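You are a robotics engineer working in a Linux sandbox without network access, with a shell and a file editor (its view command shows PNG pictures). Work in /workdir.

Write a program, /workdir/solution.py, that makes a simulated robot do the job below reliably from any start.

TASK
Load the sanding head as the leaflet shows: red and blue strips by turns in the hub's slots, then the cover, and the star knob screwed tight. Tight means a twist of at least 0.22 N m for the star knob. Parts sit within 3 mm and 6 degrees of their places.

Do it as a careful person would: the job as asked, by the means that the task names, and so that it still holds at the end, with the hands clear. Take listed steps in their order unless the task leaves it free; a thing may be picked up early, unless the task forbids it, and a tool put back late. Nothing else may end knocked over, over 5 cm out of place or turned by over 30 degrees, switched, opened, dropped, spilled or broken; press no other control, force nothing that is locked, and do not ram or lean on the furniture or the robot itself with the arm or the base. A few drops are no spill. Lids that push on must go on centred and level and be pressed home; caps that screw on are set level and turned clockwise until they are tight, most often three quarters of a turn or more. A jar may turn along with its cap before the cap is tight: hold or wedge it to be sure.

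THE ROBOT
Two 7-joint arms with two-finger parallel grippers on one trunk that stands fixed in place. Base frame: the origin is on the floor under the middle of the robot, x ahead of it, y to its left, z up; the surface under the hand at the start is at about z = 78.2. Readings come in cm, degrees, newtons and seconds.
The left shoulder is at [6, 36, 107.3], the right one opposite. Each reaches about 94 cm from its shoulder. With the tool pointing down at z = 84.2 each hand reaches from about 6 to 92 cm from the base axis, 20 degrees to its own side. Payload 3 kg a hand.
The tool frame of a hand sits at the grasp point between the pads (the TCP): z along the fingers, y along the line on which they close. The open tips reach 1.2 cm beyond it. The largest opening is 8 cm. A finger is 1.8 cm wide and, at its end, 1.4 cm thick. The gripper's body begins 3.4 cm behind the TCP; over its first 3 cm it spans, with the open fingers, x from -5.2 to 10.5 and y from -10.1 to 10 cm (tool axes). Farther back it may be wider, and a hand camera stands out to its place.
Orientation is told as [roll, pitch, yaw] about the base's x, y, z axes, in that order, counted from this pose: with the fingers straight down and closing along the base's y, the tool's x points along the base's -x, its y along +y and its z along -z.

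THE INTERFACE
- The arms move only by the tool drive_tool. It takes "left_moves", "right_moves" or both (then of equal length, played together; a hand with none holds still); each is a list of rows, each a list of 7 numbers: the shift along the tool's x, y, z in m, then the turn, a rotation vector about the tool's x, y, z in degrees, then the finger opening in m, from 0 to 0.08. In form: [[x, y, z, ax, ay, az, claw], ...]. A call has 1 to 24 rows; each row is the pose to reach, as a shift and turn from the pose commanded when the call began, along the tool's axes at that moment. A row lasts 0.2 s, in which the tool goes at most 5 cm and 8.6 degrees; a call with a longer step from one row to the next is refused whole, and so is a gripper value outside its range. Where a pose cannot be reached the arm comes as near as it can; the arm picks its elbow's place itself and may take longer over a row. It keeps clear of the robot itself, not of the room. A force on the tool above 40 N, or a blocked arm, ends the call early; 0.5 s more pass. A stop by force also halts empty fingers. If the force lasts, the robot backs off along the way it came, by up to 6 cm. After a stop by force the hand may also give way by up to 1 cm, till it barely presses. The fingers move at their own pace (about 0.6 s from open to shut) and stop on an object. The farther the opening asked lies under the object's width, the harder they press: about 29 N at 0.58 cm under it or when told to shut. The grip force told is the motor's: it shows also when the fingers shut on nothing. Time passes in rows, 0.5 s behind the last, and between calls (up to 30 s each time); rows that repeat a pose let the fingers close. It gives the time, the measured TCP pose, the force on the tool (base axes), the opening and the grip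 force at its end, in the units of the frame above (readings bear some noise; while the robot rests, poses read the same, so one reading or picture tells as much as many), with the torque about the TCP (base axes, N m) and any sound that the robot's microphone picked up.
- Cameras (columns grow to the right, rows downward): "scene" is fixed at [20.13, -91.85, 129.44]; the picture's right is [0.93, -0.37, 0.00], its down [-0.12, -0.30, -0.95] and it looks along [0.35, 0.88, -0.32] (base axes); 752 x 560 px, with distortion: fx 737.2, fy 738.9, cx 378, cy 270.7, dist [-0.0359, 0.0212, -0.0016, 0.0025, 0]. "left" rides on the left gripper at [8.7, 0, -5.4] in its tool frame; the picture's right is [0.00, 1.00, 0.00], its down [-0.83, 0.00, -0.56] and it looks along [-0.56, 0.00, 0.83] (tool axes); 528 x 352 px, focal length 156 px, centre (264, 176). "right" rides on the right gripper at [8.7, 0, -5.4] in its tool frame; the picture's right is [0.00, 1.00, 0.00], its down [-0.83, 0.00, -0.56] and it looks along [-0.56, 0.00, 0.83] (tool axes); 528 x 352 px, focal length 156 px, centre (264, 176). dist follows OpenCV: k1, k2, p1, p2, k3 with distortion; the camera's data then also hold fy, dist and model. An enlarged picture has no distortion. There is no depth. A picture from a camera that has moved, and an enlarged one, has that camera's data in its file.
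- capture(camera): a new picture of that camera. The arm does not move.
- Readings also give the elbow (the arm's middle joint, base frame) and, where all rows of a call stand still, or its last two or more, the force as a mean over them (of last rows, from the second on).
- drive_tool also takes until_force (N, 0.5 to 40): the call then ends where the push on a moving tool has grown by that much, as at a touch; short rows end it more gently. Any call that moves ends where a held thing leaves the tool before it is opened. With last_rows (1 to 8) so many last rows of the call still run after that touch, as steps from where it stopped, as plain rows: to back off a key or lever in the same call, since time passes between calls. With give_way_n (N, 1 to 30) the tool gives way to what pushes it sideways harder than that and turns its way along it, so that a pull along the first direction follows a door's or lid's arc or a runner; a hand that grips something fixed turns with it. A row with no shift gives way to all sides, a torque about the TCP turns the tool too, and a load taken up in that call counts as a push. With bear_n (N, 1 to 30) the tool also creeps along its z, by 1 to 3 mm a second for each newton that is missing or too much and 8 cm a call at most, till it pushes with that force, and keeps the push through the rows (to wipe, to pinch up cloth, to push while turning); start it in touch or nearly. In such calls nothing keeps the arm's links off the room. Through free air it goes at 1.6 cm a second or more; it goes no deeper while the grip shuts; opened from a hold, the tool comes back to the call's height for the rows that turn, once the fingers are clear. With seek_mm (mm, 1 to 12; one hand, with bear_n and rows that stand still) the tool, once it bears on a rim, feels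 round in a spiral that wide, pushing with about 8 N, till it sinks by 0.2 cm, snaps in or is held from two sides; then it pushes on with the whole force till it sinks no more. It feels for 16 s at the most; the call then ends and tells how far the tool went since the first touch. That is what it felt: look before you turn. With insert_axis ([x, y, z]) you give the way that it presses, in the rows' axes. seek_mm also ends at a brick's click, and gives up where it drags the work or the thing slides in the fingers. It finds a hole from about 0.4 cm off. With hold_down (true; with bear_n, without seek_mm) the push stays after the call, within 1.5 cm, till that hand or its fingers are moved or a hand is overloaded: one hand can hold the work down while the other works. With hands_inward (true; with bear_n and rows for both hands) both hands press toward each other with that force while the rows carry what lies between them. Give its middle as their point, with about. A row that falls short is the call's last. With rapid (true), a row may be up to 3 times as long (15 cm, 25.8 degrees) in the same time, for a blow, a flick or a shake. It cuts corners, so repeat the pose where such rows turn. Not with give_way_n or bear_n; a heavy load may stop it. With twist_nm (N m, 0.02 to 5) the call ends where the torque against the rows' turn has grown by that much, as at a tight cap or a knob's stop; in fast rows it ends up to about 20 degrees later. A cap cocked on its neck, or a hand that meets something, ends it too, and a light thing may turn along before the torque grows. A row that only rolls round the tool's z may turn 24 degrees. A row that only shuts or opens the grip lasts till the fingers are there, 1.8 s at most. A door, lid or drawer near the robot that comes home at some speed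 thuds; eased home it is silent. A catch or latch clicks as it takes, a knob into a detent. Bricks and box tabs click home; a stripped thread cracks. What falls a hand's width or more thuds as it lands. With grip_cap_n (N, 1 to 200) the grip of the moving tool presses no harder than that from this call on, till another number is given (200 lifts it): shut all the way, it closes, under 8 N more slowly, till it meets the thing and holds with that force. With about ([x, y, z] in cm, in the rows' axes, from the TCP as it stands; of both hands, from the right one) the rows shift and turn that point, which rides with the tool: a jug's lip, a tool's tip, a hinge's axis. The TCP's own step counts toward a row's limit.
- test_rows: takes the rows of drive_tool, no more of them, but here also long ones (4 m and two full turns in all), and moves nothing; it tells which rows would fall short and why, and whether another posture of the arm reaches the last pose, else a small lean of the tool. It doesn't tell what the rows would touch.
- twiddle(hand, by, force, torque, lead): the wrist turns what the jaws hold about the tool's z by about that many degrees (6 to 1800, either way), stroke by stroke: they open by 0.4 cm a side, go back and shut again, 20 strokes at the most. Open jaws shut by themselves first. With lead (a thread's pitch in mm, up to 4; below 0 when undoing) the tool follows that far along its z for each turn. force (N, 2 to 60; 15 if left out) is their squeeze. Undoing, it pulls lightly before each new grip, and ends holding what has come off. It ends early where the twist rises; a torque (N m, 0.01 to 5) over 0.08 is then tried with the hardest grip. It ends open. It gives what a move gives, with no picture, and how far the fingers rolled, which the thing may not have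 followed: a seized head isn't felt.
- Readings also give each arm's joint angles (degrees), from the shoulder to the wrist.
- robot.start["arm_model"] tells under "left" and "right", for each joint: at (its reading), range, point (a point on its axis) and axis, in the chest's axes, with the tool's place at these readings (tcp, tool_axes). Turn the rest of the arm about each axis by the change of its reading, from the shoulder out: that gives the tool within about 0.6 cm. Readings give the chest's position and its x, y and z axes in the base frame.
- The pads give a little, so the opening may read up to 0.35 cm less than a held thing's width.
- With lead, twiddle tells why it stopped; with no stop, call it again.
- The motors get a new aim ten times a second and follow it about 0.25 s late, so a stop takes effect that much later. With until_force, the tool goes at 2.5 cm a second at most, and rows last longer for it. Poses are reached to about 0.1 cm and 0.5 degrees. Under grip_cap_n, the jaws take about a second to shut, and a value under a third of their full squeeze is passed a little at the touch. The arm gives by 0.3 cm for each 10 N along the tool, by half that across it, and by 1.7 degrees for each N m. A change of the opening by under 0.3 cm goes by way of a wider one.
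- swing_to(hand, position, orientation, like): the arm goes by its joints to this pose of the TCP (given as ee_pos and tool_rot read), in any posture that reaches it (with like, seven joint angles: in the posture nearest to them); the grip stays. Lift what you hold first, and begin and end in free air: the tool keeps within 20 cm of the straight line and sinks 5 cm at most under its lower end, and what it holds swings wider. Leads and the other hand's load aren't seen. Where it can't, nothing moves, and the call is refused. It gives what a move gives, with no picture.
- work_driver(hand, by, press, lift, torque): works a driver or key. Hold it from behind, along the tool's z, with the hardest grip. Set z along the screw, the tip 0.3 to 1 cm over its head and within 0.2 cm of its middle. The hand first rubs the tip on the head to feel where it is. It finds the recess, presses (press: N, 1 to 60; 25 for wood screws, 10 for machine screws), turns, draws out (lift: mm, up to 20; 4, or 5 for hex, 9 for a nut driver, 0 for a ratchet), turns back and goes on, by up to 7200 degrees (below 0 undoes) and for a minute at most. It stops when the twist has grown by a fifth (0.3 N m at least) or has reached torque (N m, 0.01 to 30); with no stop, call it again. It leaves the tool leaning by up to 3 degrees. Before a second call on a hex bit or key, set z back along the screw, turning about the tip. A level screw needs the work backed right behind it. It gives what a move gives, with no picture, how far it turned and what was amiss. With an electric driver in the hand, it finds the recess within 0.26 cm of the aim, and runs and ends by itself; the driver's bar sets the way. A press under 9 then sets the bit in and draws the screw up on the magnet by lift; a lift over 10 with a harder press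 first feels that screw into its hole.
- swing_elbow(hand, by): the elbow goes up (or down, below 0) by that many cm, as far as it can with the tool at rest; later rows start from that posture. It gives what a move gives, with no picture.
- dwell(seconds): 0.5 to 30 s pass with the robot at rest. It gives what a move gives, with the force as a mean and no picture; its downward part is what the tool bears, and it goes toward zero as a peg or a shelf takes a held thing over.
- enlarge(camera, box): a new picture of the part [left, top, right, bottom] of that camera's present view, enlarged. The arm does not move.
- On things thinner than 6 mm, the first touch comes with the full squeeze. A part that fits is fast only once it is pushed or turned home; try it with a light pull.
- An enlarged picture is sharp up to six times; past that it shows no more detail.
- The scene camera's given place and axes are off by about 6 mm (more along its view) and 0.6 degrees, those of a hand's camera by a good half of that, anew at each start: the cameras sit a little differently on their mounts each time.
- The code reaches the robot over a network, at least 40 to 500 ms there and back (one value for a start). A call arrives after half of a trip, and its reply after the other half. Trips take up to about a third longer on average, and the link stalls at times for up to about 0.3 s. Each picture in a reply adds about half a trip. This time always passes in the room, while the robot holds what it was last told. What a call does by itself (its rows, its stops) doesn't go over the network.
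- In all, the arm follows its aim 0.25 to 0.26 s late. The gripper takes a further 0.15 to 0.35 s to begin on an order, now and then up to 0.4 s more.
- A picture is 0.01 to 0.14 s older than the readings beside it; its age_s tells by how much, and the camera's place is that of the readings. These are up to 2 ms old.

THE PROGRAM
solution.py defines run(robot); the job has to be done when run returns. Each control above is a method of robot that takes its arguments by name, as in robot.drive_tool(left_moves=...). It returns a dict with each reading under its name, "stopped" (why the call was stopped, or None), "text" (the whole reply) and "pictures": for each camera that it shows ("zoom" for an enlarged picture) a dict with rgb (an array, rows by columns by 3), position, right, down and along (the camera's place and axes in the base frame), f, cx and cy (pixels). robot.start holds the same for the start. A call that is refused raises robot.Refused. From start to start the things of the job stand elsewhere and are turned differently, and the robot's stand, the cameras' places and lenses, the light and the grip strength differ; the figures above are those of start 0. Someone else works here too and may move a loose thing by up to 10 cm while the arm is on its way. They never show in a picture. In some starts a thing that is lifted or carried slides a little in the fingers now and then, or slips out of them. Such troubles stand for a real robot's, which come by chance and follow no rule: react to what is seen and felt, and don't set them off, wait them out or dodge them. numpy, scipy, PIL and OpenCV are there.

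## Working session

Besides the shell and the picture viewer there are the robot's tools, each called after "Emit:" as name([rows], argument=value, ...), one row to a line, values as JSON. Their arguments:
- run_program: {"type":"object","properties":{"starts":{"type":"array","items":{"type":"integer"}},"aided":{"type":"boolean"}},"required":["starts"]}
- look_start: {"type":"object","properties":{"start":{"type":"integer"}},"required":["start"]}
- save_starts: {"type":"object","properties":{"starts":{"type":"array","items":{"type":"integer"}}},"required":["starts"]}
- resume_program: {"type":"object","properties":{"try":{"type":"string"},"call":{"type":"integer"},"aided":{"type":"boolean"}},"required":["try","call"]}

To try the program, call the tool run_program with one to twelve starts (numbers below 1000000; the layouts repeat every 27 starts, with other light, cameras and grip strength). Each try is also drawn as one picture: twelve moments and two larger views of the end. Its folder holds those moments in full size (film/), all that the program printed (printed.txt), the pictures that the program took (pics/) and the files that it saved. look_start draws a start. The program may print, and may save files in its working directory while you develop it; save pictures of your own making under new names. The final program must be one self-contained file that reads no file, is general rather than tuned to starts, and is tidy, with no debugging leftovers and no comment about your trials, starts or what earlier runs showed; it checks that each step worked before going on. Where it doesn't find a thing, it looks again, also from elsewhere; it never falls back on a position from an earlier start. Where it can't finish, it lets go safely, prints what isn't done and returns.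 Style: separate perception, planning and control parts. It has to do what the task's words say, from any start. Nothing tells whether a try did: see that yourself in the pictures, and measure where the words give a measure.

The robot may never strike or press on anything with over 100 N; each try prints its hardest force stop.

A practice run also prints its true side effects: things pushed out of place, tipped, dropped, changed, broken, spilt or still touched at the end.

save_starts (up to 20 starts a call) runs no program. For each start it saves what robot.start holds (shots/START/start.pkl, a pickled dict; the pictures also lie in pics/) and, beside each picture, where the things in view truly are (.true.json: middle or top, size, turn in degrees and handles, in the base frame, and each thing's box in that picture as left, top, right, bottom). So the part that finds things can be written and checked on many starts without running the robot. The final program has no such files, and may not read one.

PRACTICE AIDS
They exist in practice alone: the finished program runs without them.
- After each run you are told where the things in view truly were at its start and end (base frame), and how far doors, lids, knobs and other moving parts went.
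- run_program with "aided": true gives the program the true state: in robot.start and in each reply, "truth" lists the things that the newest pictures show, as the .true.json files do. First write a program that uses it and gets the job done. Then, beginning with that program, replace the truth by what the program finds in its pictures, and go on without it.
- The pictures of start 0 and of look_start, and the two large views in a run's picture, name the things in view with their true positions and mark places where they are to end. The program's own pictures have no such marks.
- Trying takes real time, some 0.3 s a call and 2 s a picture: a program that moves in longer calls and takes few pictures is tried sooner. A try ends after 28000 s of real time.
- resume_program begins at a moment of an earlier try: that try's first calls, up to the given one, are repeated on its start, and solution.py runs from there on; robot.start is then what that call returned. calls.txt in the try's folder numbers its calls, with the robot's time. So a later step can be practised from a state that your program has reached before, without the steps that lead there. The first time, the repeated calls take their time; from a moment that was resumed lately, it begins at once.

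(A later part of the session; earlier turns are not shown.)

View /workdir/m.png

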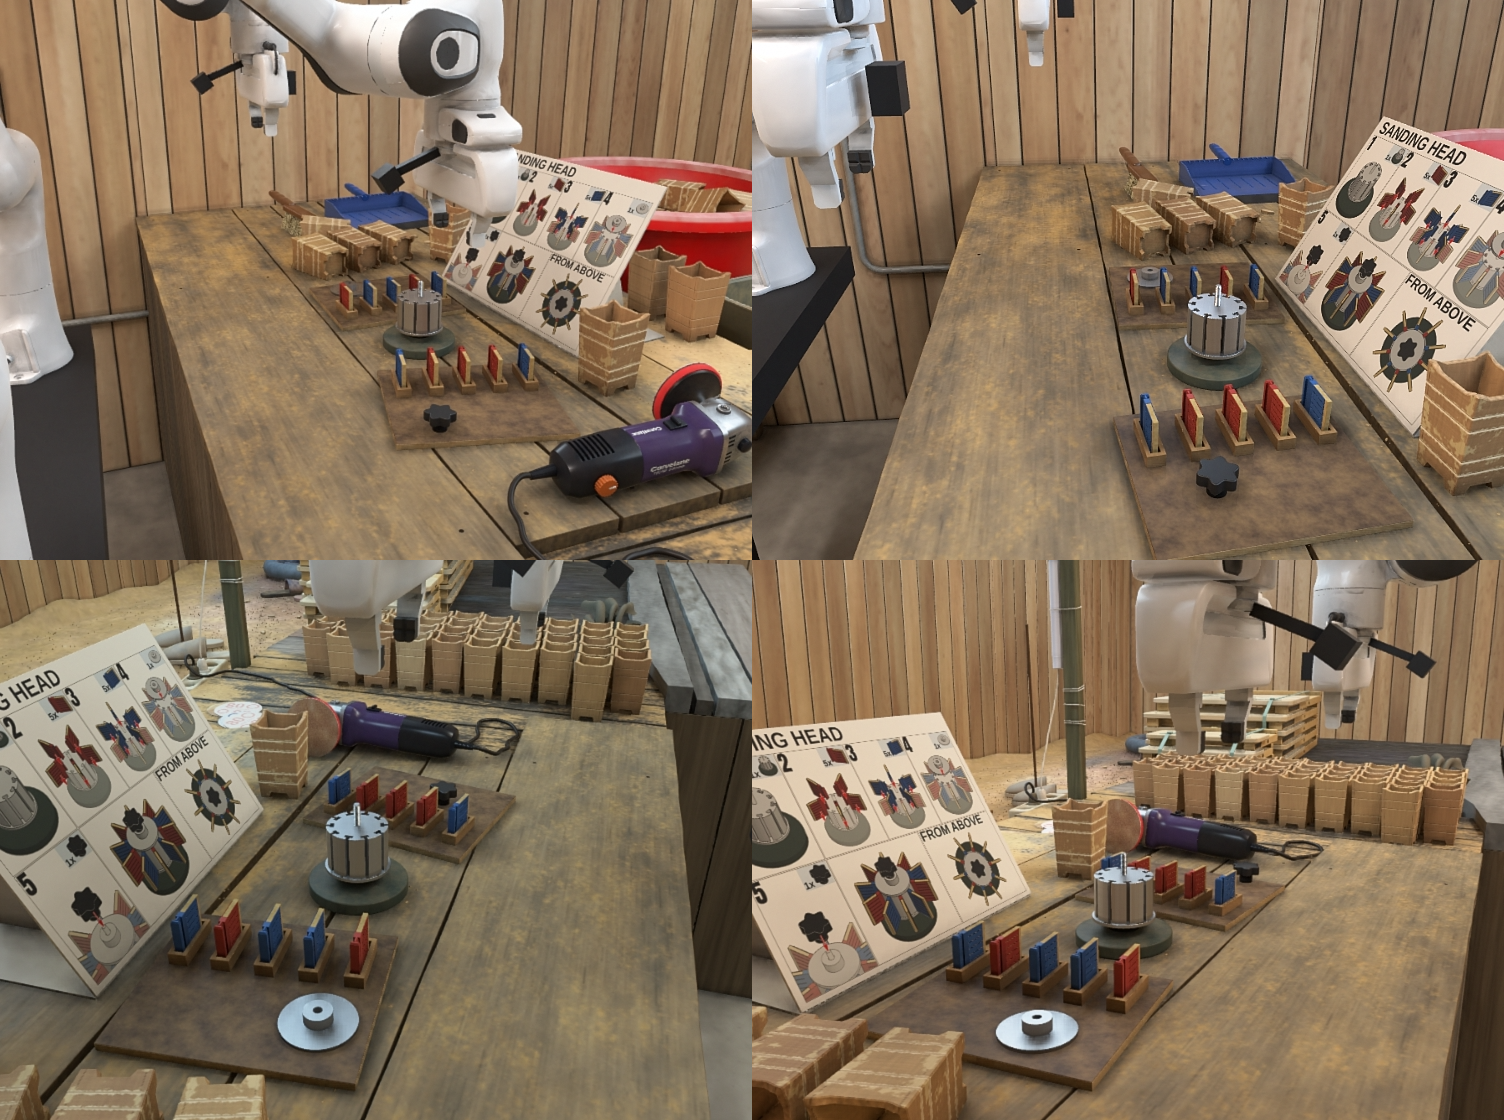

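```bash
cd /workdir; cat > lib0.py <<'E'
import numpy as np, pickle, math
from scipy.spatial.transform import Rotation as Rot
R0=np.diag([-1.,1.,-1.])
def rot_of(rpy): return Rot.from_euler('xyz',rpy,degrees=True).as_matrix()@R0
class Arm:
    def __init__(s,robot,side):
        s.r=robot; s.side=side; s.last=robot.start
        s.p=np.array(robot.start[side+'_ee_pos'],float); s.R=rot_of(robot.start[side+'_tool_rot']); s.w=robot.start[side+'_width']
        s.w=min(s.w,8)
    def go(s,p=None,rpy=None,w=None,step=4.0,ang=8.0,hold=0,**kw):
        p=s.p if p is None else np.array(p,float); R=s.R if rpy is None else rot_of(rpy)
        if w is not None: s.w=w
        rv=Rot.from_matrix(s.R.T@R).as_rotvec(degrees=True)
        n=max(1,math.ceil(np.linalg.norm(p-s.p)/step),math.ceil(np.linalg.norm(rv)/ang))
        P=[(s.p+(p-s.p)*k/n, s.R@Rot.from_rotvec(rv*k/n,degrees=True).as_matrix()) for k in range(1,n+1)]
        P+= [P[-1]]*hold
        while P:
            c,P=P[:24],P[24:]
            rows=[[*map(float,s.R.T@(q-s.p)/100),*map(float,Rot.from_matrix(s.R.T@Q).as_rotvec(degrees=True)),s.w/100] for q,Q in c]
            s.last=s.r.drive_tool(**{s.side+'_moves':rows},**kw)
            s.p,s.R=c[-1]
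            if s.last['stopped']:
                s.p=np.array(s.last[s.side+'_ee_pos']); s.R=rot_of(s.last[s.side+'_tool_rot']); break
        return s.last
E
cat lib0.py > solution.py; cat >> solution.py <<'E'
def run(robot):
    L=Arm(robot,'left'); R=Arm(robot,'right')
    out={}
    out['leaf']=robot.enlarge(camera='scene',box=[0,60,280,440])
    out['hub']=robot.enlarge(camera='scene',box=[295,230,425,360])
    out['strips']=robot.enlarge(camera='scene',box=[160,330,290,420])
    out['strips2']=robot.enlarge(camera='scene',box=[380,200,500,290])
    out['cover']=robot.enlarge(camera='scene',box=[260,400,385,500])
    r=L.go([55,30,113]); print(r['text'], r['pictures'].keys(), r.keys())
    r=R.go([67.5,0,100]); out['r1']=r
    print(r['text'])
    out['z1']=robot.enlarge(camera='right',box=[214,90,314,190])
    print(out['z1']['text'])
    r=R.go([64,0,92]); out['r2']=r
    out['z2']=robot.enlarge(camera='right',box=[204,140,324,260])
    r=R.go([62,-15,90]); out['r3']=r
    out['z3']=robot.enlarge(camera='right',box=[164,60,364,230])
    pickle.dump(out,open('out.pkl','wb'))
E
```

```text
(no output)
```

Emit:
run_program(starts=[2], aided=true)

```text
start 2: the program ran to its end; ended at 7 s after 12 calls; force stops 0; side effects: none; picture: runs/003_start2/film.png
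truly, at the start (base frame, cm): red sanding strip middle [62.0, 15.3, 81.6], turned -84.0 degrees; blue sanding strip middle [66.5, 15.8, 81.6], turned -84.0 degrees; red sanding strip middle [75.7, 16.8, 81.6], turned -84.0 degrees; blue sanding strip middle [71.1, 16.3, 81.6], turned -84.0 degrees; red sanding strip middle [63.1, -16.2, 81.6], turned -101.0 degrees; blue sanding strip middle [80.3, 17.3, 81.6], turned -84.0 degrees; red sanding strip middle [67.6, -17.1, 81.6], turned -101.0 degrees; blue sanding strip middle [58.6, -15.3, 81.6], turned -101.0 degrees; red sanding strip middle [72.1, -18.1, 81.6], turned -101.0 degrees; blue sanding strip middle [76.6, -19.0, 81.6], turned -101.0 degrees; hub cover middle [63.1, 24.1, 79.9], turned -103.0 degrees; star knob middle [62.7, -24.0, 80.4], turned 49.0 degrees; parts board middle [66.7, -21.6, 79.3], turned -101.0 degrees; parts board middle [70.6, 20.8, 79.3], turned -84.0 degrees; slotted hub middle [67.5, 0.0, 83.8], turned -90.0 degrees; rough wooden holder middle [63.5, 42.0, 81.4], turned -160.0 degrees
truly, at the end (base frame, cm): red sanding strip middle [62.0, 15.3, 81.6], turned -84.0 degrees; blue sanding strip middle [66.5, 15.8, 81.6], turned -84.0 degrees; red sanding strip middle [75.7, 16.8, 81.6], turned -84.0 degrees; blue sanding strip middle [71.1, 16.3, 81.6], turned -84.0 degrees; red sanding strip middle [63.1, -16.2, 81.6], turned -101.0 degrees; blue sanding strip middle [80.3, 17.3, 81.6], turned -84.0 degrees; red sanding strip middle [67.6, -17.1, 81.6], turned -101.0 degrees; blue sanding strip middle [58.6, -15.3, 81.6], turned -101.0 degrees; red sanding strip middle [72.1, -18.1, 81.6], turned -101.0 degrees; blue sanding strip middle [76.6, -19.0, 81.6], turned -101.0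 degrees; hub cover middle [63.1, 24.1, 79.9], turned -103.0 degrees; star knob middle [62.7, -24.0, 80.4], turned 49.0 degrees; parts board middle [66.7, -21.6, 79.3], turned -101.0 degrees; slotted hub middle [67.5, 0.0, 83.8], turned -90.0 degrees; rough wooden holder middle [87.5, -23.1, 84.1], turned -82.0 degrees; angle grinder middle [76.4, -43.8, 81.6], turned -4.0 degrees
time_s: 2.0
left_ee_pos: [54.96, 30.01, 112.94]
left_tool_rot: [-0.2, -0.1, -0.1]
left_force: [0.3, 0.1, 0.2]
left_moment: [0.06, 0.01, 0.03]
left_width: 7.99
left_finger_force: 0.1
left_joint angles: [7.9, -11.7, -0.9, 123.0, 0.0, 68.6, 6.9]
left_elbow: [7.49, 35.79, 139.93]
right_ee_pos: [51.91, -23.09, 105.64]
right_tool_rot: [0.0, 0.0, 0.0]
right_force: [0.9, 0.0, 0.2]
right_moment: [0.02, 0.01, 0.02]
right_width: 8.01
right_finger_force: 0.1
right_joint angles: [8.8, -11.2, 6.7, 133.4, 1.5, 57.7, 14.6]
right_elbow: [7.29, -35.06, 140.06]
left joints allow a turn about the tool's z of: [220.0, -110.0]
chest position: [0.0, -0.01, 107.3]
chest axes: [[1.0, 0.0, -0.0001], [0.0, 1.0, 0.0001], [0.0001, -0.0001, 1.0]] dict_keys([]) dict_keys(['stopped', 'text', 'time_s', 'left_ee_pos', 'left_tool_rot', 'left_force', 'left_moment', 'left_width', 'left_finger_force', 'left_joint angles', 'left_elbow', 'right_ee_pos', 'right_tool_rot', 'right_force', 'right_moment', 'right_width', 'right_finger_force', 'right_joint angles', 'right_elbow', "left joints allow a turn about the tool's z of", 'chest position', 'chest axes', 'truth', 'pictures'])
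time_s: 4.2
left_ee_pos: [54.93, 29.99, 112.99]
left_tool_rot: [0.0, 0.0, 0.0]
left_force: [0.0, -0.1, 0.7]
left_moment: [0.0, 0.0, 0.02]
left_width: 7.99
left_finger_force: 0.1
left_joint angles: [7.9, -11.6, -0.8, 122.9, -0.2, 68.7, 7.1]
left_elbow: [7.49, 35.79, 139.93]
right_ee_pos: [67.42, 0.03, 99.81]
right_tool_rot: [-0.2, 0.1, -0.1]
right_force: [-1.0, -0.4, -0.3]
right_moment: [-0.01, -0.01, 0.0]
right_width: 8.01
right_finger_force: 0.2
right_joint angles: [21.1, 33.7, 12.2, 81.7, -7.5, 65.6, 34.5]
right_elbow: [27.99, -25.58, 128.89]
right joints allow a turn about the tool's z of: [90.0, -260.0]
chest position: [-0.02, -0.01, 107.3]
chest axes: [[1.0, 0.0, 0.0001], [0.0, 1.0, 0.0001], [-0.0001, -0.0001, 1.0]]
3.52 times; it has an f, cx and cy of its own
```

```bash
cd /workdir; ls -R runs/003_start2 | head -60; cat runs/003_start2/calls.txt; python3 -c "
from PIL import Image
import glob
fs=sorted(glob.glob('runs/003_start2/pics/*zoom*.png'))
for f in fs: print(f,Image.open(f).size, open(f[:-3]+'json').read())
"
```

```text
runs/003_start2:
calls.txt
film
film.png
out.pkl
pics
printed.txt
solution.py

runs/003_start2/film:
00_0s.png
01_0s.png
02_0s.png
03_6s.png
04_6s.png
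05_6s.png
06_6s.png
07_6s.png
08_6s.png
09_7s.png
10_7s.png
11_7s.png

runs/003_start2/pics:
000_left.json
000_left.png
000_right.json
000_right.png
000_scene.json
000_scene.png
001_zoom.json
001_zoom.png
002_zoom.json
002_zoom.png
003_zoom.json
003_zoom.png
004_zoom.json
004_zoom.png
005_zoom.json
005_zoom.png
008_zoom.json
008_zoom.png
011_zoom.json
011_zoom.png
013_zoom.json
013_zoom.png
1 0.1 s enlarge
2 0.2 s enlarge
3 0.4 s enlarge
4 0.6 s enlarge
5 0.7 s enlarge
6 2.0 s drive_tool
7 4.2 s drive_tool
8 4.3 s enlarge
9 5.6 s drive_tool
10 5.7 s enlarge
11 7.1 s drive_tool
12 7.2 s enlarge
runs/003_start2/pics/001_zoom.png (752, 561) {"position": [41.77, 71.8, 126.58], "right": [-0.9523, -0.3052, 0.0], "down": [-0.145, 0.4525, -0.8799], "along": [0.2685, -0.8379, -0.4752], "f": 1077.3, "cx": 578.2, "cy": 310.2, "age_s": 0.043}
runs/003_start2/pics/002_zoom.png (752, 561) {"position": [41.77, 71.8, 126.58], "right": [-0.9523, -0.3052, 0.0], "down": [-0.145, 0.4525, -0.8799], "along": [0.2685, -0.8379, -0.4752], "f": 3181.0, "cx": 453.9, "cy": 175.4, "age_s": 0.079}
runs/003_start2/pics/003_zoom.png (752, 561) {"position": [41.77, 71.8, 126.58], "right": [-0.9523, -0.3052, 0.0], "down": [-0.145, 0.4525, -0.8799], "along": [0.2685, -0.8379, -0.4752], "f": 4216.5, "cx": 1256.4, "cy": -318.4, "age_s": 0.039}
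runs/003_start2/pics/004_zoom.png (752, 561) {"position": [41.77, 71.8, 126.58], "right": [-0.9523, -0.3052, 0.0], "down": [-0.145, 0.4525, -0.8799], "along": [0.2685, -0.8379, -0.4752], "f": 4603.8, "cx": -11.3, "cy": 440.3, "age_s": 0.065}
runs/003_start2/pics/005_zoom.png (752, 561) {"position": [41.77, 71.8, 126.58], "right": [-0.9523, -0.3052, 0.0], "down": [-0.145, 0.4525, -0.8799], "along": [0.2685, -0.8379, -0.4752], "f": 4091.8, "cx": 686.6, "cy": -717.3, "age_s": 0.101}
runs/003_start2/pics/008_zoom.png (528, 352) {"position": [58.81, 0.14, 105.21], "right": [0.0006, 1.0, -0.0021], "down": [0.8286, 0.0006, 0.5599], "along": [0.5599, -0.0022, -0.8286], "f": 547.4, "cx": 264.0, "cy": 302.7, "age_s": 0.027}
runs/003_start2/pics/011_zoom.png (528, 352) {"position": [55.3, -0.08, 97.29], "right": [0.0011, 1.0, -0.0001], "down": [0.8271, -0.0008, 0.562], "along": [0.562, -0.0007, -0.8271], "f": 456.2, "cx": 264.0, "cy": 105.6, "age_s": 0.04}
runs/003_start2/pics/013_zoom.png (528, 352) {"position": [53.38, -14.83, 95.3], "right": [0.0008, 1.0, 0.0006], "down": [0.8273, -0.001, 0.5618], "along": [0.5618, 0.0, -0.8273], "f": 322.0, "cx": 264.0, "cy": 240.2, "age_s": 0.028}
```

```bash
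cd /workdir; cat > mont.py <<'E'
import sys
from PIL import Image
def mont(fs,cols,out='m.png',scale=1.0):
    ims=[Image.open(f).convert('RGB') if isinstance(f,str) else Image.fromarray(f) for f in fs]
    ims=[i.resize((int(i.width*scale),int(i.height*scale)),Image.LANCZOS) for i in ims]
    w=max(i.width for i in ims);h=max(i.height for i in ims)
    M=Image.new('RGB',(w*cols,h*((len(ims)+cols-1)//cols)))
    for k,i in enumerate(ims): M.paste(i,((k%cols)*w,(k//cols)*h))
    M.save(out)
if __name__=='__main__':
    mont(sys.argv[4:],int(sys.argv[2]),sys.argv[1],float(sys.argv[3]))
E
python3 mont.py m.png 2 1 runs/003_start2/pics/00[1-4]_zoom.png; python3 mont.py m2.png 2 1.0 runs/003_start2/pics/00[58]_zoom.png runs/003_start2/pics/01?_zoom.png
```

```text
(no output)
```

View /workdir/m.png

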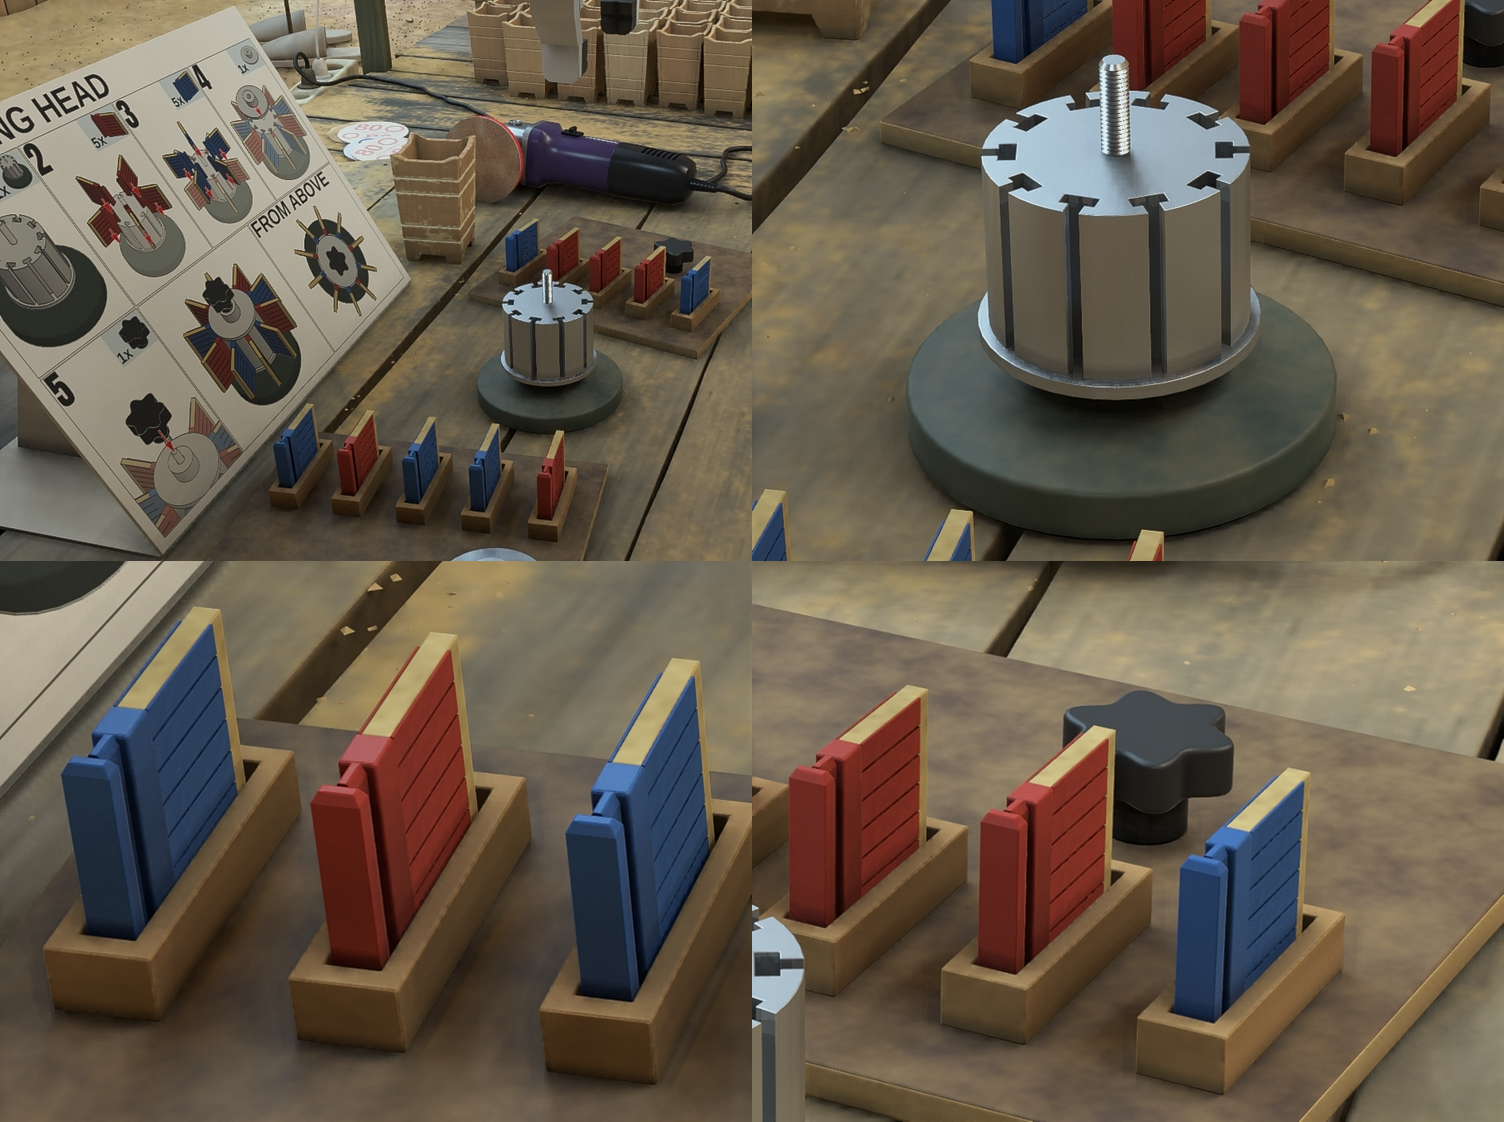

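View /workdir/m2.png

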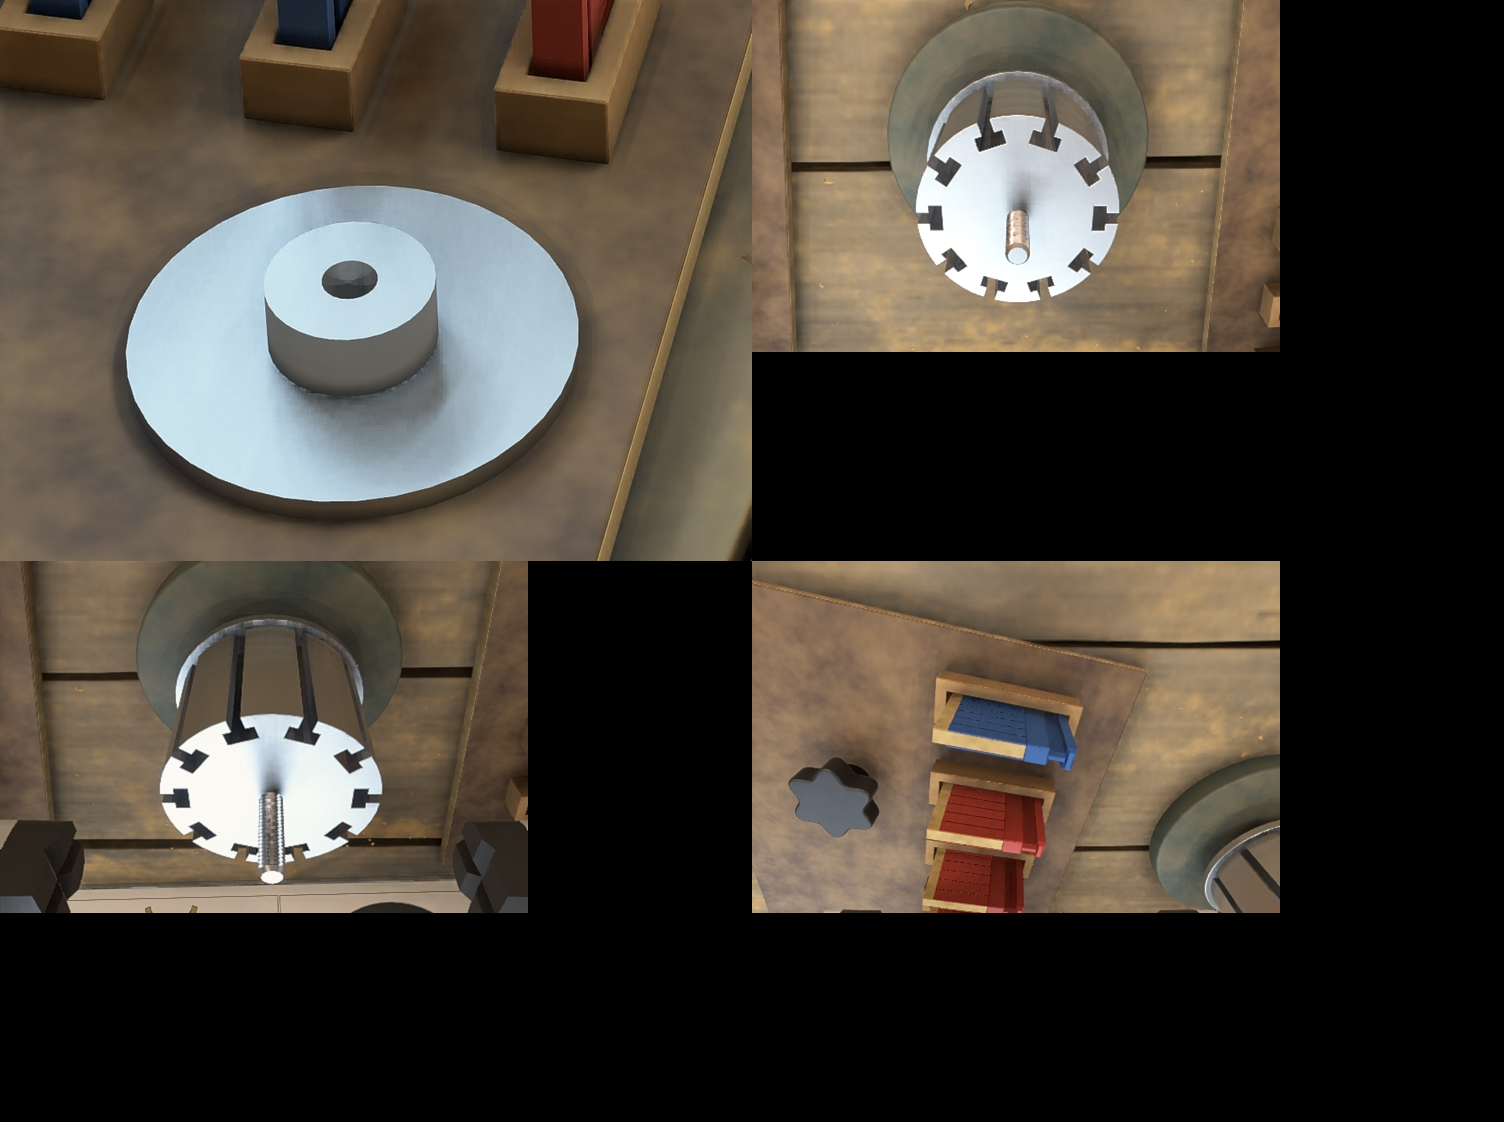

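```bash
cd /workdir; cat > truth.py <<'E'
import json,pickle,numpy as np
def truth(s):
    T={}
    for c in ('scene','left','right'):
        for t in json.load(open(f'/workdir/shots/{s}/pics/000_{c}.true.json'))['things']:
            T[(t['name'],tuple(t['centre']))]=t
    return list(T.values())
def start(s): return pickle.load(open(f'/workdir/shots/{s}/start.pkl','rb'))
E
python3 - <<'E'
from truth import *
from mont import mont
import cv2
ims=[]
for s in range(27):
    T=truth(s)
    st=sorted([t for t in T if 'strip' in t['name']],key=lambda t:t['centre'][1])
    o=''
    for grp,sh in ((st[5:],(6,36)),(st[:5],(6,-36))):
        grp=sorted(grp,key=lambda t:t['centre'][0])
        o+=' | '+''.join(t['name'][0] for t in grp)+' '+' '.join('%.0f'%np.hypot(t['centre'][0]-sh[0],t['centre'][1]-sh[1]) for t in grp)+' y%.0f'%grp[2]['centre'][1]
    k=[t for t in T if 'knob' in t['name']][0]; c=[t for t in T if 'cover' in t['name']][0]
    h=[t['centre'] for t in T if 'slotted' in t['name']]
    print(s,o,'knob tilt',k['tilt'],'%.0f'%np.hypot(k['centre'][0]-6,k['centre'][1]+36),'cover',c['tilt'],'%.0f'%np.hypot(c['centre'][0]-6,c['centre'][1]-36),h)
    if s in (6,7,13,14,17,22,23,26):
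        for cam in ('scene','right'):
            p=start(s)['pictures'][cam]; d=np.array(k['centre'])-p['position']
            u=p['cx']+p['f']*d@p['right']/(d@p['along']); v=p['cy']+p['f']*d@p['down']/(d@p['along'])
            ims.append(cv2.resize(cv2.getRectSubPix(p['rgb'],(90,90),(u,v)),None,fx=4,fy=4,interpolation=cv2.INTER_CUBIC))
mont(ims,4,scale=0.8)
E
```

```text
0  | rbbrb 55 60 64 69 73 y26 | brrrb 61 64 68 71 75 y-7 knob tilt 0 56 cover 0 59 []
1  | rbbrb 70 74 78 83 87 y6 | brrrb 62 66 71 75 80 y-26 knob tilt 0 66 cover 0 70 []
2  | rbbrb 60 64 68 72 77 y16 | brrrb 57 60 64 68 73 y-17 knob tilt 0 58 cover 0 58 [[67.5, 0.0, 83.8]]
3  | rbbrb 66 70 75 79 83 y16 | brrrb 67 71 76 80 84 y-16 knob tilt 0 66 cover 0 68 [[77.5, 0.0, 83.8]]
4  | rbbrb 57 61 66 71 75 y25 | brrrb 64 68 72 77 81 y-5 knob tilt 0 64 cover 0 64 [[72.5, 10.0, 83.8]]
5  | rbbrb 64 69 73 78 82 y22 | brrrb 60 65 69 73 77 y-13 knob tilt 0 66 cover 0 74 []
6  | rbbrb 60 65 69 73 78 y15 | brrrb 58 62 67 71 76 y-16 knob tilt 0 49 cover 0 62 []
7  | rbbrb 60 64 68 73 77 y11 | brrrb 54 58 63 67 72 y-19 knob tilt 59 53 cover 0 59 []
8  | rbbrb 55 60 64 69 73 y16 | brrrb 55 59 64 68 73 y-18 knob tilt 0 60 cover 0 56 [[67.5, 0.0, 83.8]]
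9  | rbbrb 55 60 64 69 73 y20 | brrrb 55 60 64 69 73 y-12 knob tilt 0 61 cover 0 57 [[67.5, 5.0, 83.8]]
10  | rbbrb 61 65 69 73 78 y9 | brrrb 57 61 66 70 75 y-22 knob tilt 0 67 cover 0 58 []
11  | rbbrb 58 62 66 70 74 y11 | brrrb 54 58 63 67 72 y-20 knob tilt 0 64 cover 0 60 []
12  | rbbrb 56 60 65 70 74 y25 | brrrb 59 63 67 71 76 y-6 knob tilt 0 56 cover 0 66 [[67.5, 10.0, 83.8]]
13  | rbbrb 57 61 65 70 74 y14 | brrrb 55 59 64 68 73 y-15 knob tilt 58 58 cover 0 56 [[67.5, 0.0, 83.8]]
14  | rbbrb 62 66 71 76 80 y26 | brrrb 67 71 75 79 83 y-6 knob tilt 0 77 cover 0 73 [[72.5, 10.0, 83.8]]
15  | rbbrb 61 65 69 73 78 y11 | brrrb 55 60 64 68 73 y-22 knob tilt 0 58 cover 0 63 [[67.5, -5.0, 83.8]]
16  | rbbrb 71 75 79 84 88 y7 | brrrb 62 67 71 76 80 y-25 knob tilt 0 63 cover 0 79 [[77.5, -10.0, 83.8]]
17  | rbbrb 63 68 72 76 81 y10 | brrrb 58 63 67 72 77 y-21 knob tilt 90 71 cover 0 66 [[72.5, -5.0, 83.8]]
18  | rbbrb 58 63 67 72 76 y26 | brrrb 58 62 66 71 75 y-8 knob tilt 0 58 cover 0 68 []
19  | rbbrb 65 70 74 78 83 y16 | brrrb 60 64 69 73 77 y-15 knob tilt 0 69 cover 0 69 []
20  | rbbrb 66 70 74 79 83 y11 | brrrb 61 65 70 74 79 y-23 knob tilt 0 64 cover 0 74 [[72.5, -5.0, 83.8]]
21  | rbbrb 67 72 76 80 85 y14 | brrrb 63 68 72 77 81 y-20 knob tilt 0 74 cover 0 71 [[77.5, 0.0, 83.8]]
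22  | rbbrb 59 63 67 71 75 y11 | brrrb 55 59 64 68 73 y-20 knob tilt 0 58 cover 0 60 [[67.5, -5.0, 83.8]]
23  | rbbrb 65 69 73 77 82 y7 | brrrb 60 65 69 74 78 y-26 knob tilt 0 64 cover 0 70 [[72.5, -10.0, 83.8]]
24  | rbbrb 65 69 73 78 82 y16 | brrrb 62 66 70 74 78 y-18 knob tilt 0 60 cover 0 70 []
25  | rbbrb 56 60 64 69 73 y15 | brrrb 56 61 65 70 74 y-15 knob tilt 0 60 cover 0 64 [[67.5, 0.0, 83.8]]
26  | rbbrb 56 61 65 70 74 y16 | brrrb 58 62 67 71 76 y-16 knob tilt 0 47 cover 0 58 [[67.5, 0.0, 83.8]]
```

View /workdir/m.png

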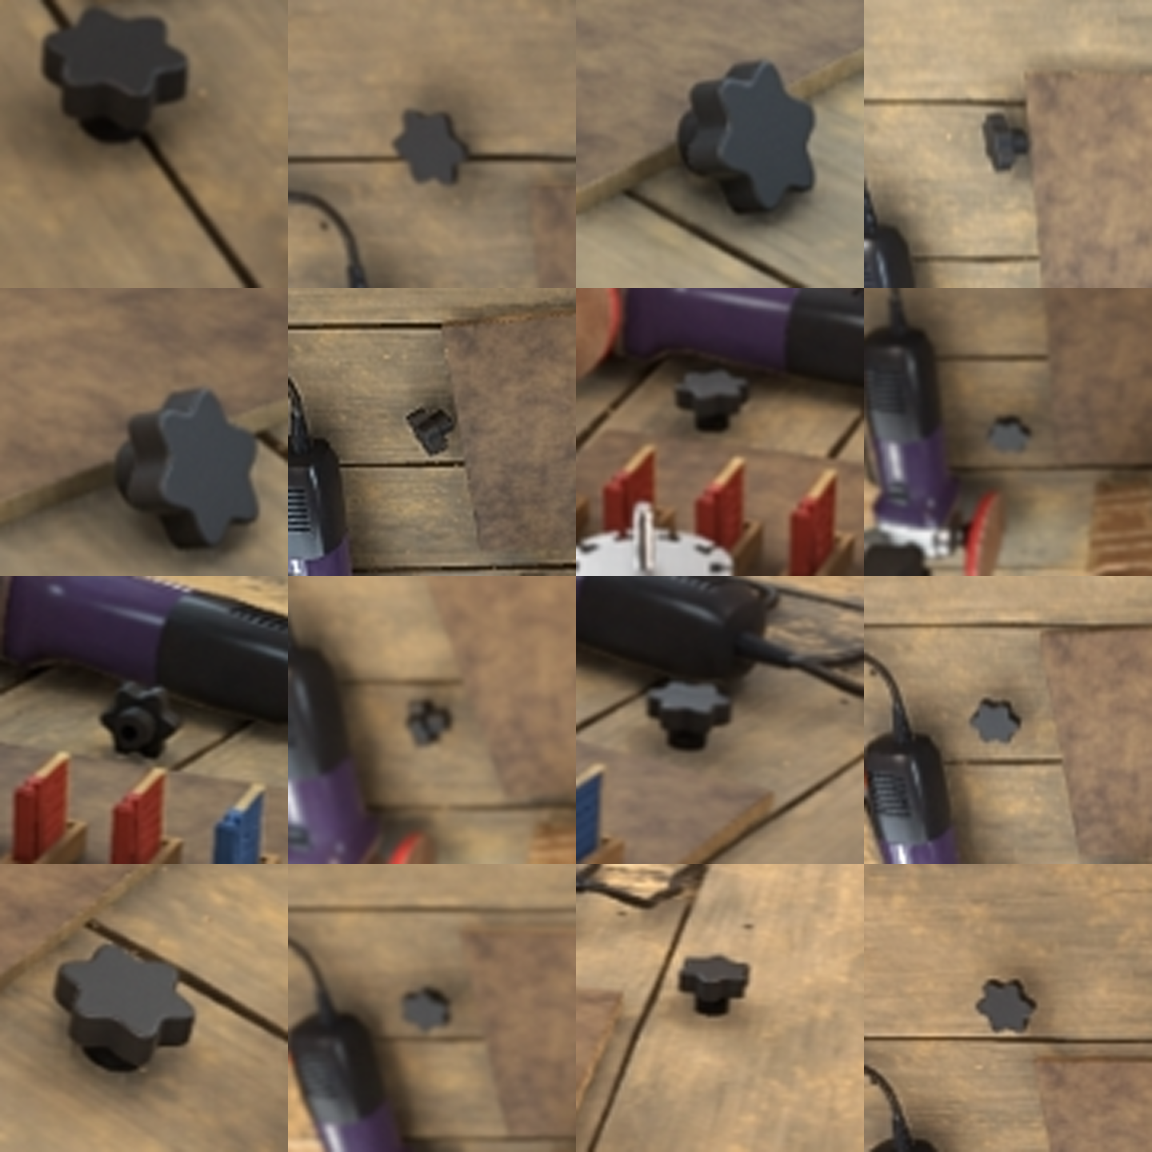

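```bash
cd /workdir; cat >> lib0.py <<'E'
CAM_P=np.array([8.7,0,-5.4]); CAM_R=np.array([[0,1,0],[-0.827,0,-0.5622],[-0.5622,0,0.827]]).T
def zoom(robot,cam,target,rad,arm=None):
    p0=robot.start['pictures'][cam]
    if cam=='scene': C=p0['position']; M=np.c_[p0['right'],p0['down'],p0['along']]
    else: C=arm.p+arm.R@CAM_P; M=arm.R@CAM_R
    d=M.T@(np.array(target)-C); u=p0['cx']+p0['f']*d[0]/d[2]; v=p0['cy']+p0['f']*d[1]/d[2]
    r=p0['f']*rad*np.linalg.norm(d)/d[2]**2
    H,W=p0['rgb'].shape[:2]
    o=robot.enlarge(camera=cam,box=[int(max(0,u-r)),int(max(0,v-r)),int(min(W,u+r)),int(min(H,v+r))])
    return o
E
cat lib0.py > solution.py; cat >> solution.py <<'E'
def run(robot):
    L=Arm(robot,'left'); R=Arm(robot,'right')
    out=[]
    hub=np.array([67.5,0,86.7])
    def shot(A,tag,t,rad):
        d=robot.dwell(seconds=0.5)
        o=zoom(robot,A.side,t,rad,A); out.append((tag,A.side,d,o,A.p.copy(),A.R.copy()))
    def view(A,tag,t,rpy,dist,rad,off=4.0):
        Q=rot_of(rpy); A.go(np.array(t)-Q@np.array([off,0,dist]),rpy); shot(A,tag,t,rad)
    L.go([45,35,110]); R.go([45,-35,110])
    out.append(('hub','scene',None,zoom(robot,'scene',hub-[0,0,2],7),None,None))
    print(out[0][3].keys())
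    for A,sg in ((R,1),(L,-1)):
        A.go([60,-sg*5,103])
        for rpy,dist in (([0,0,0],9),([0,-25,0],10),([sg*20,0,0],12),([0,0,-sg*70],9),([0,0,sg*90],9),([0,0,sg*180],10),([0,-20,sg*180],12)):
            view(A,'hub',hub,rpy,dist,4.5)
        A.go([60,-sg*10,103],[0,0,sg*90])
        t=[58.6,-15.3,82] if sg>0 else [62,15.3,82]
        view(A,'strip',t,[0,0,sg*90],9,4)
        view(A,'strip',t,[0,0,sg*60],9,4,off=-3)
        view(A,'strip',t,[0,0,0],9,4,off=8.7)
        view(A,'strip',t,[0,-25,0],9,4,off=0)
        view(A,'strip',t,[0,0,-sg*60],11,4,off=-3)
        t=[62.7,-24,80.4] if sg>0 else [63.1,24.1,79.9]
        view(A,'part',t,[0,0,-sg*60],11,4.5,off=6)
        view(A,'part',t,[0,0,0],9,4.5,off=8.7)
        view(A,'part',t,[0,-30,0],9,4.5,off=0)
        view(A,'part',t,[0,0,sg*90],9,4.5,off=-3)
        A.go([45,-sg*35,110],[0,0,0])
    # gripper views
    R.go([50,0,100],[0,0,0],w=0.7)
    L.go([50,30,103],[0,0,-90]); L.go([50,30,108],[0,-56,-90]); shot(L,'grip',[48,0,105],10)
    R.go([50,0,100],[0,0,90]); shot(L,'grip',[50,0,105],10);shot(L,'grip',[50,0,101],4)
    shot(R,'own',R.p,4)
    R.go([45,-35,110],[0,0,0])
    L.go([65,10,110],[0,-20,0]); shot(L,'leaf',[88,0,90],14)
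    pickle.dump(out,open('out.pkl','wb'))
E
```

```text
(no output)
```

Emit:
run_program(starts=[2], aided=true)

```text
start 2: the program ran to its end; ended at 157 s after 121 calls; force stops 0; side effects: none; picture: runs/004_start2/film.png
truly, at the start (base frame, cm): red sanding strip middle [62.0, 15.3, 81.6], turned -84.0 degrees; blue sanding strip middle [66.5, 15.8, 81.6], turned -84.0 degrees; red sanding strip middle [75.7, 16.8, 81.6], turned -84.0 degrees; blue sanding strip middle [71.1, 16.3, 81.6], turned -84.0 degrees; red sanding strip middle [63.1, -16.2, 81.6], turned -101.0 degrees; blue sanding strip middle [80.3, 17.3, 81.6], turned -84.0 degrees; red sanding strip middle [67.6, -17.1, 81.6], turned -101.0 degrees; blue sanding strip middle [58.6, -15.3, 81.6], turned -101.0 degrees; red sanding strip middle [72.1, -18.1, 81.6], turned -101.0 degrees; blue sanding strip middle [76.6, -19.0, 81.6], turned -101.0 degrees; hub cover middle [63.1, 24.1, 79.9], turned -103.0 degrees; star knob middle [62.7, -24.0, 80.4], turned 49.0 degrees; parts board middle [66.7, -21.6, 79.3], turned -101.0 degrees; parts board middle [70.6, 20.8, 79.3], turned -84.0 degrees; slotted hub middle [67.5, 0.0, 83.8], turned -90.0 degrees; rough wooden holder middle [63.5, 42.0, 81.4], turned -160.0 degrees
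truly, at the end (base frame, cm): red sanding strip middle [62.0, 15.3, 81.6], turned -84.0 degrees; blue sanding strip middle [66.5, 15.8, 81.6], turned -84.0 degrees; red sanding strip middle [75.7, 16.8, 81.6], turned -84.0 degrees; blue sanding strip middle [71.1, 16.3, 81.6], turned -84.0 degrees; red sanding strip middle [63.1, -16.2, 81.6], turned -101.0 degrees; blue sanding strip middle [80.3, 17.3, 81.6], turned -84.0 degrees; red sanding strip middle [67.6, -17.1, 81.6], turned -101.0 degrees; blue sanding strip middle [58.6, -15.3, 81.6], turned -101.0 degrees; red sanding strip middle [72.1, -18.1, 81.6], turned -101.0 degrees; blue sanding strip middle [76.6, -19.0, 81.6], turned -101.0 degrees; hub cover middle [63.1, 24.1, 79.9], turned -103.0 degrees; star knob middle [62.7, -24.0, 80.4], turned 49.0 degrees; slotted hub middle [67.5, 0.0, 83.8], turned -90.0 degrees; parts board middle [70.6, 20.8, 79.3], turned -84.0 degrees; sanding head leaflet middle [95.9, 6.2, 91.5], turned -87.0 degrees; parts board middle [66.7, -21.6, 79.3], turned -101.0 degrees
truly, parts that move: grinder switch slides from 0 (shut) to 12 (open) mm: -0 at the start, -0 to -0 on the way, -0 at the end
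dict_keys(['stopped', 'text', '4.72 times; it has an f, cx and cy of its own', 'truth', 'pictures'])
```

```bash
cd /workdir; d=$(ls -d runs/* | tail -1); echo $d; python3 - <<E
import pickle
from mont import mont
o=pickle.load(open('$d/out.pkl','rb'))
g=lambda tags:[x[3]['pictures']['zoom']['rgb'] for x in o if x[0] in tags and x[1]!='scene']
mont(g(['hub']),5,'m.png',0.55)
mont(g(['strip'])[:5]+g(['part'])[1:3]+g(['part'])[5:7],3,'m2.png',1)
mont(g(['grip','own','leaf']),3,'m3.png',1)
E
```

```text
runs/004_start2
```

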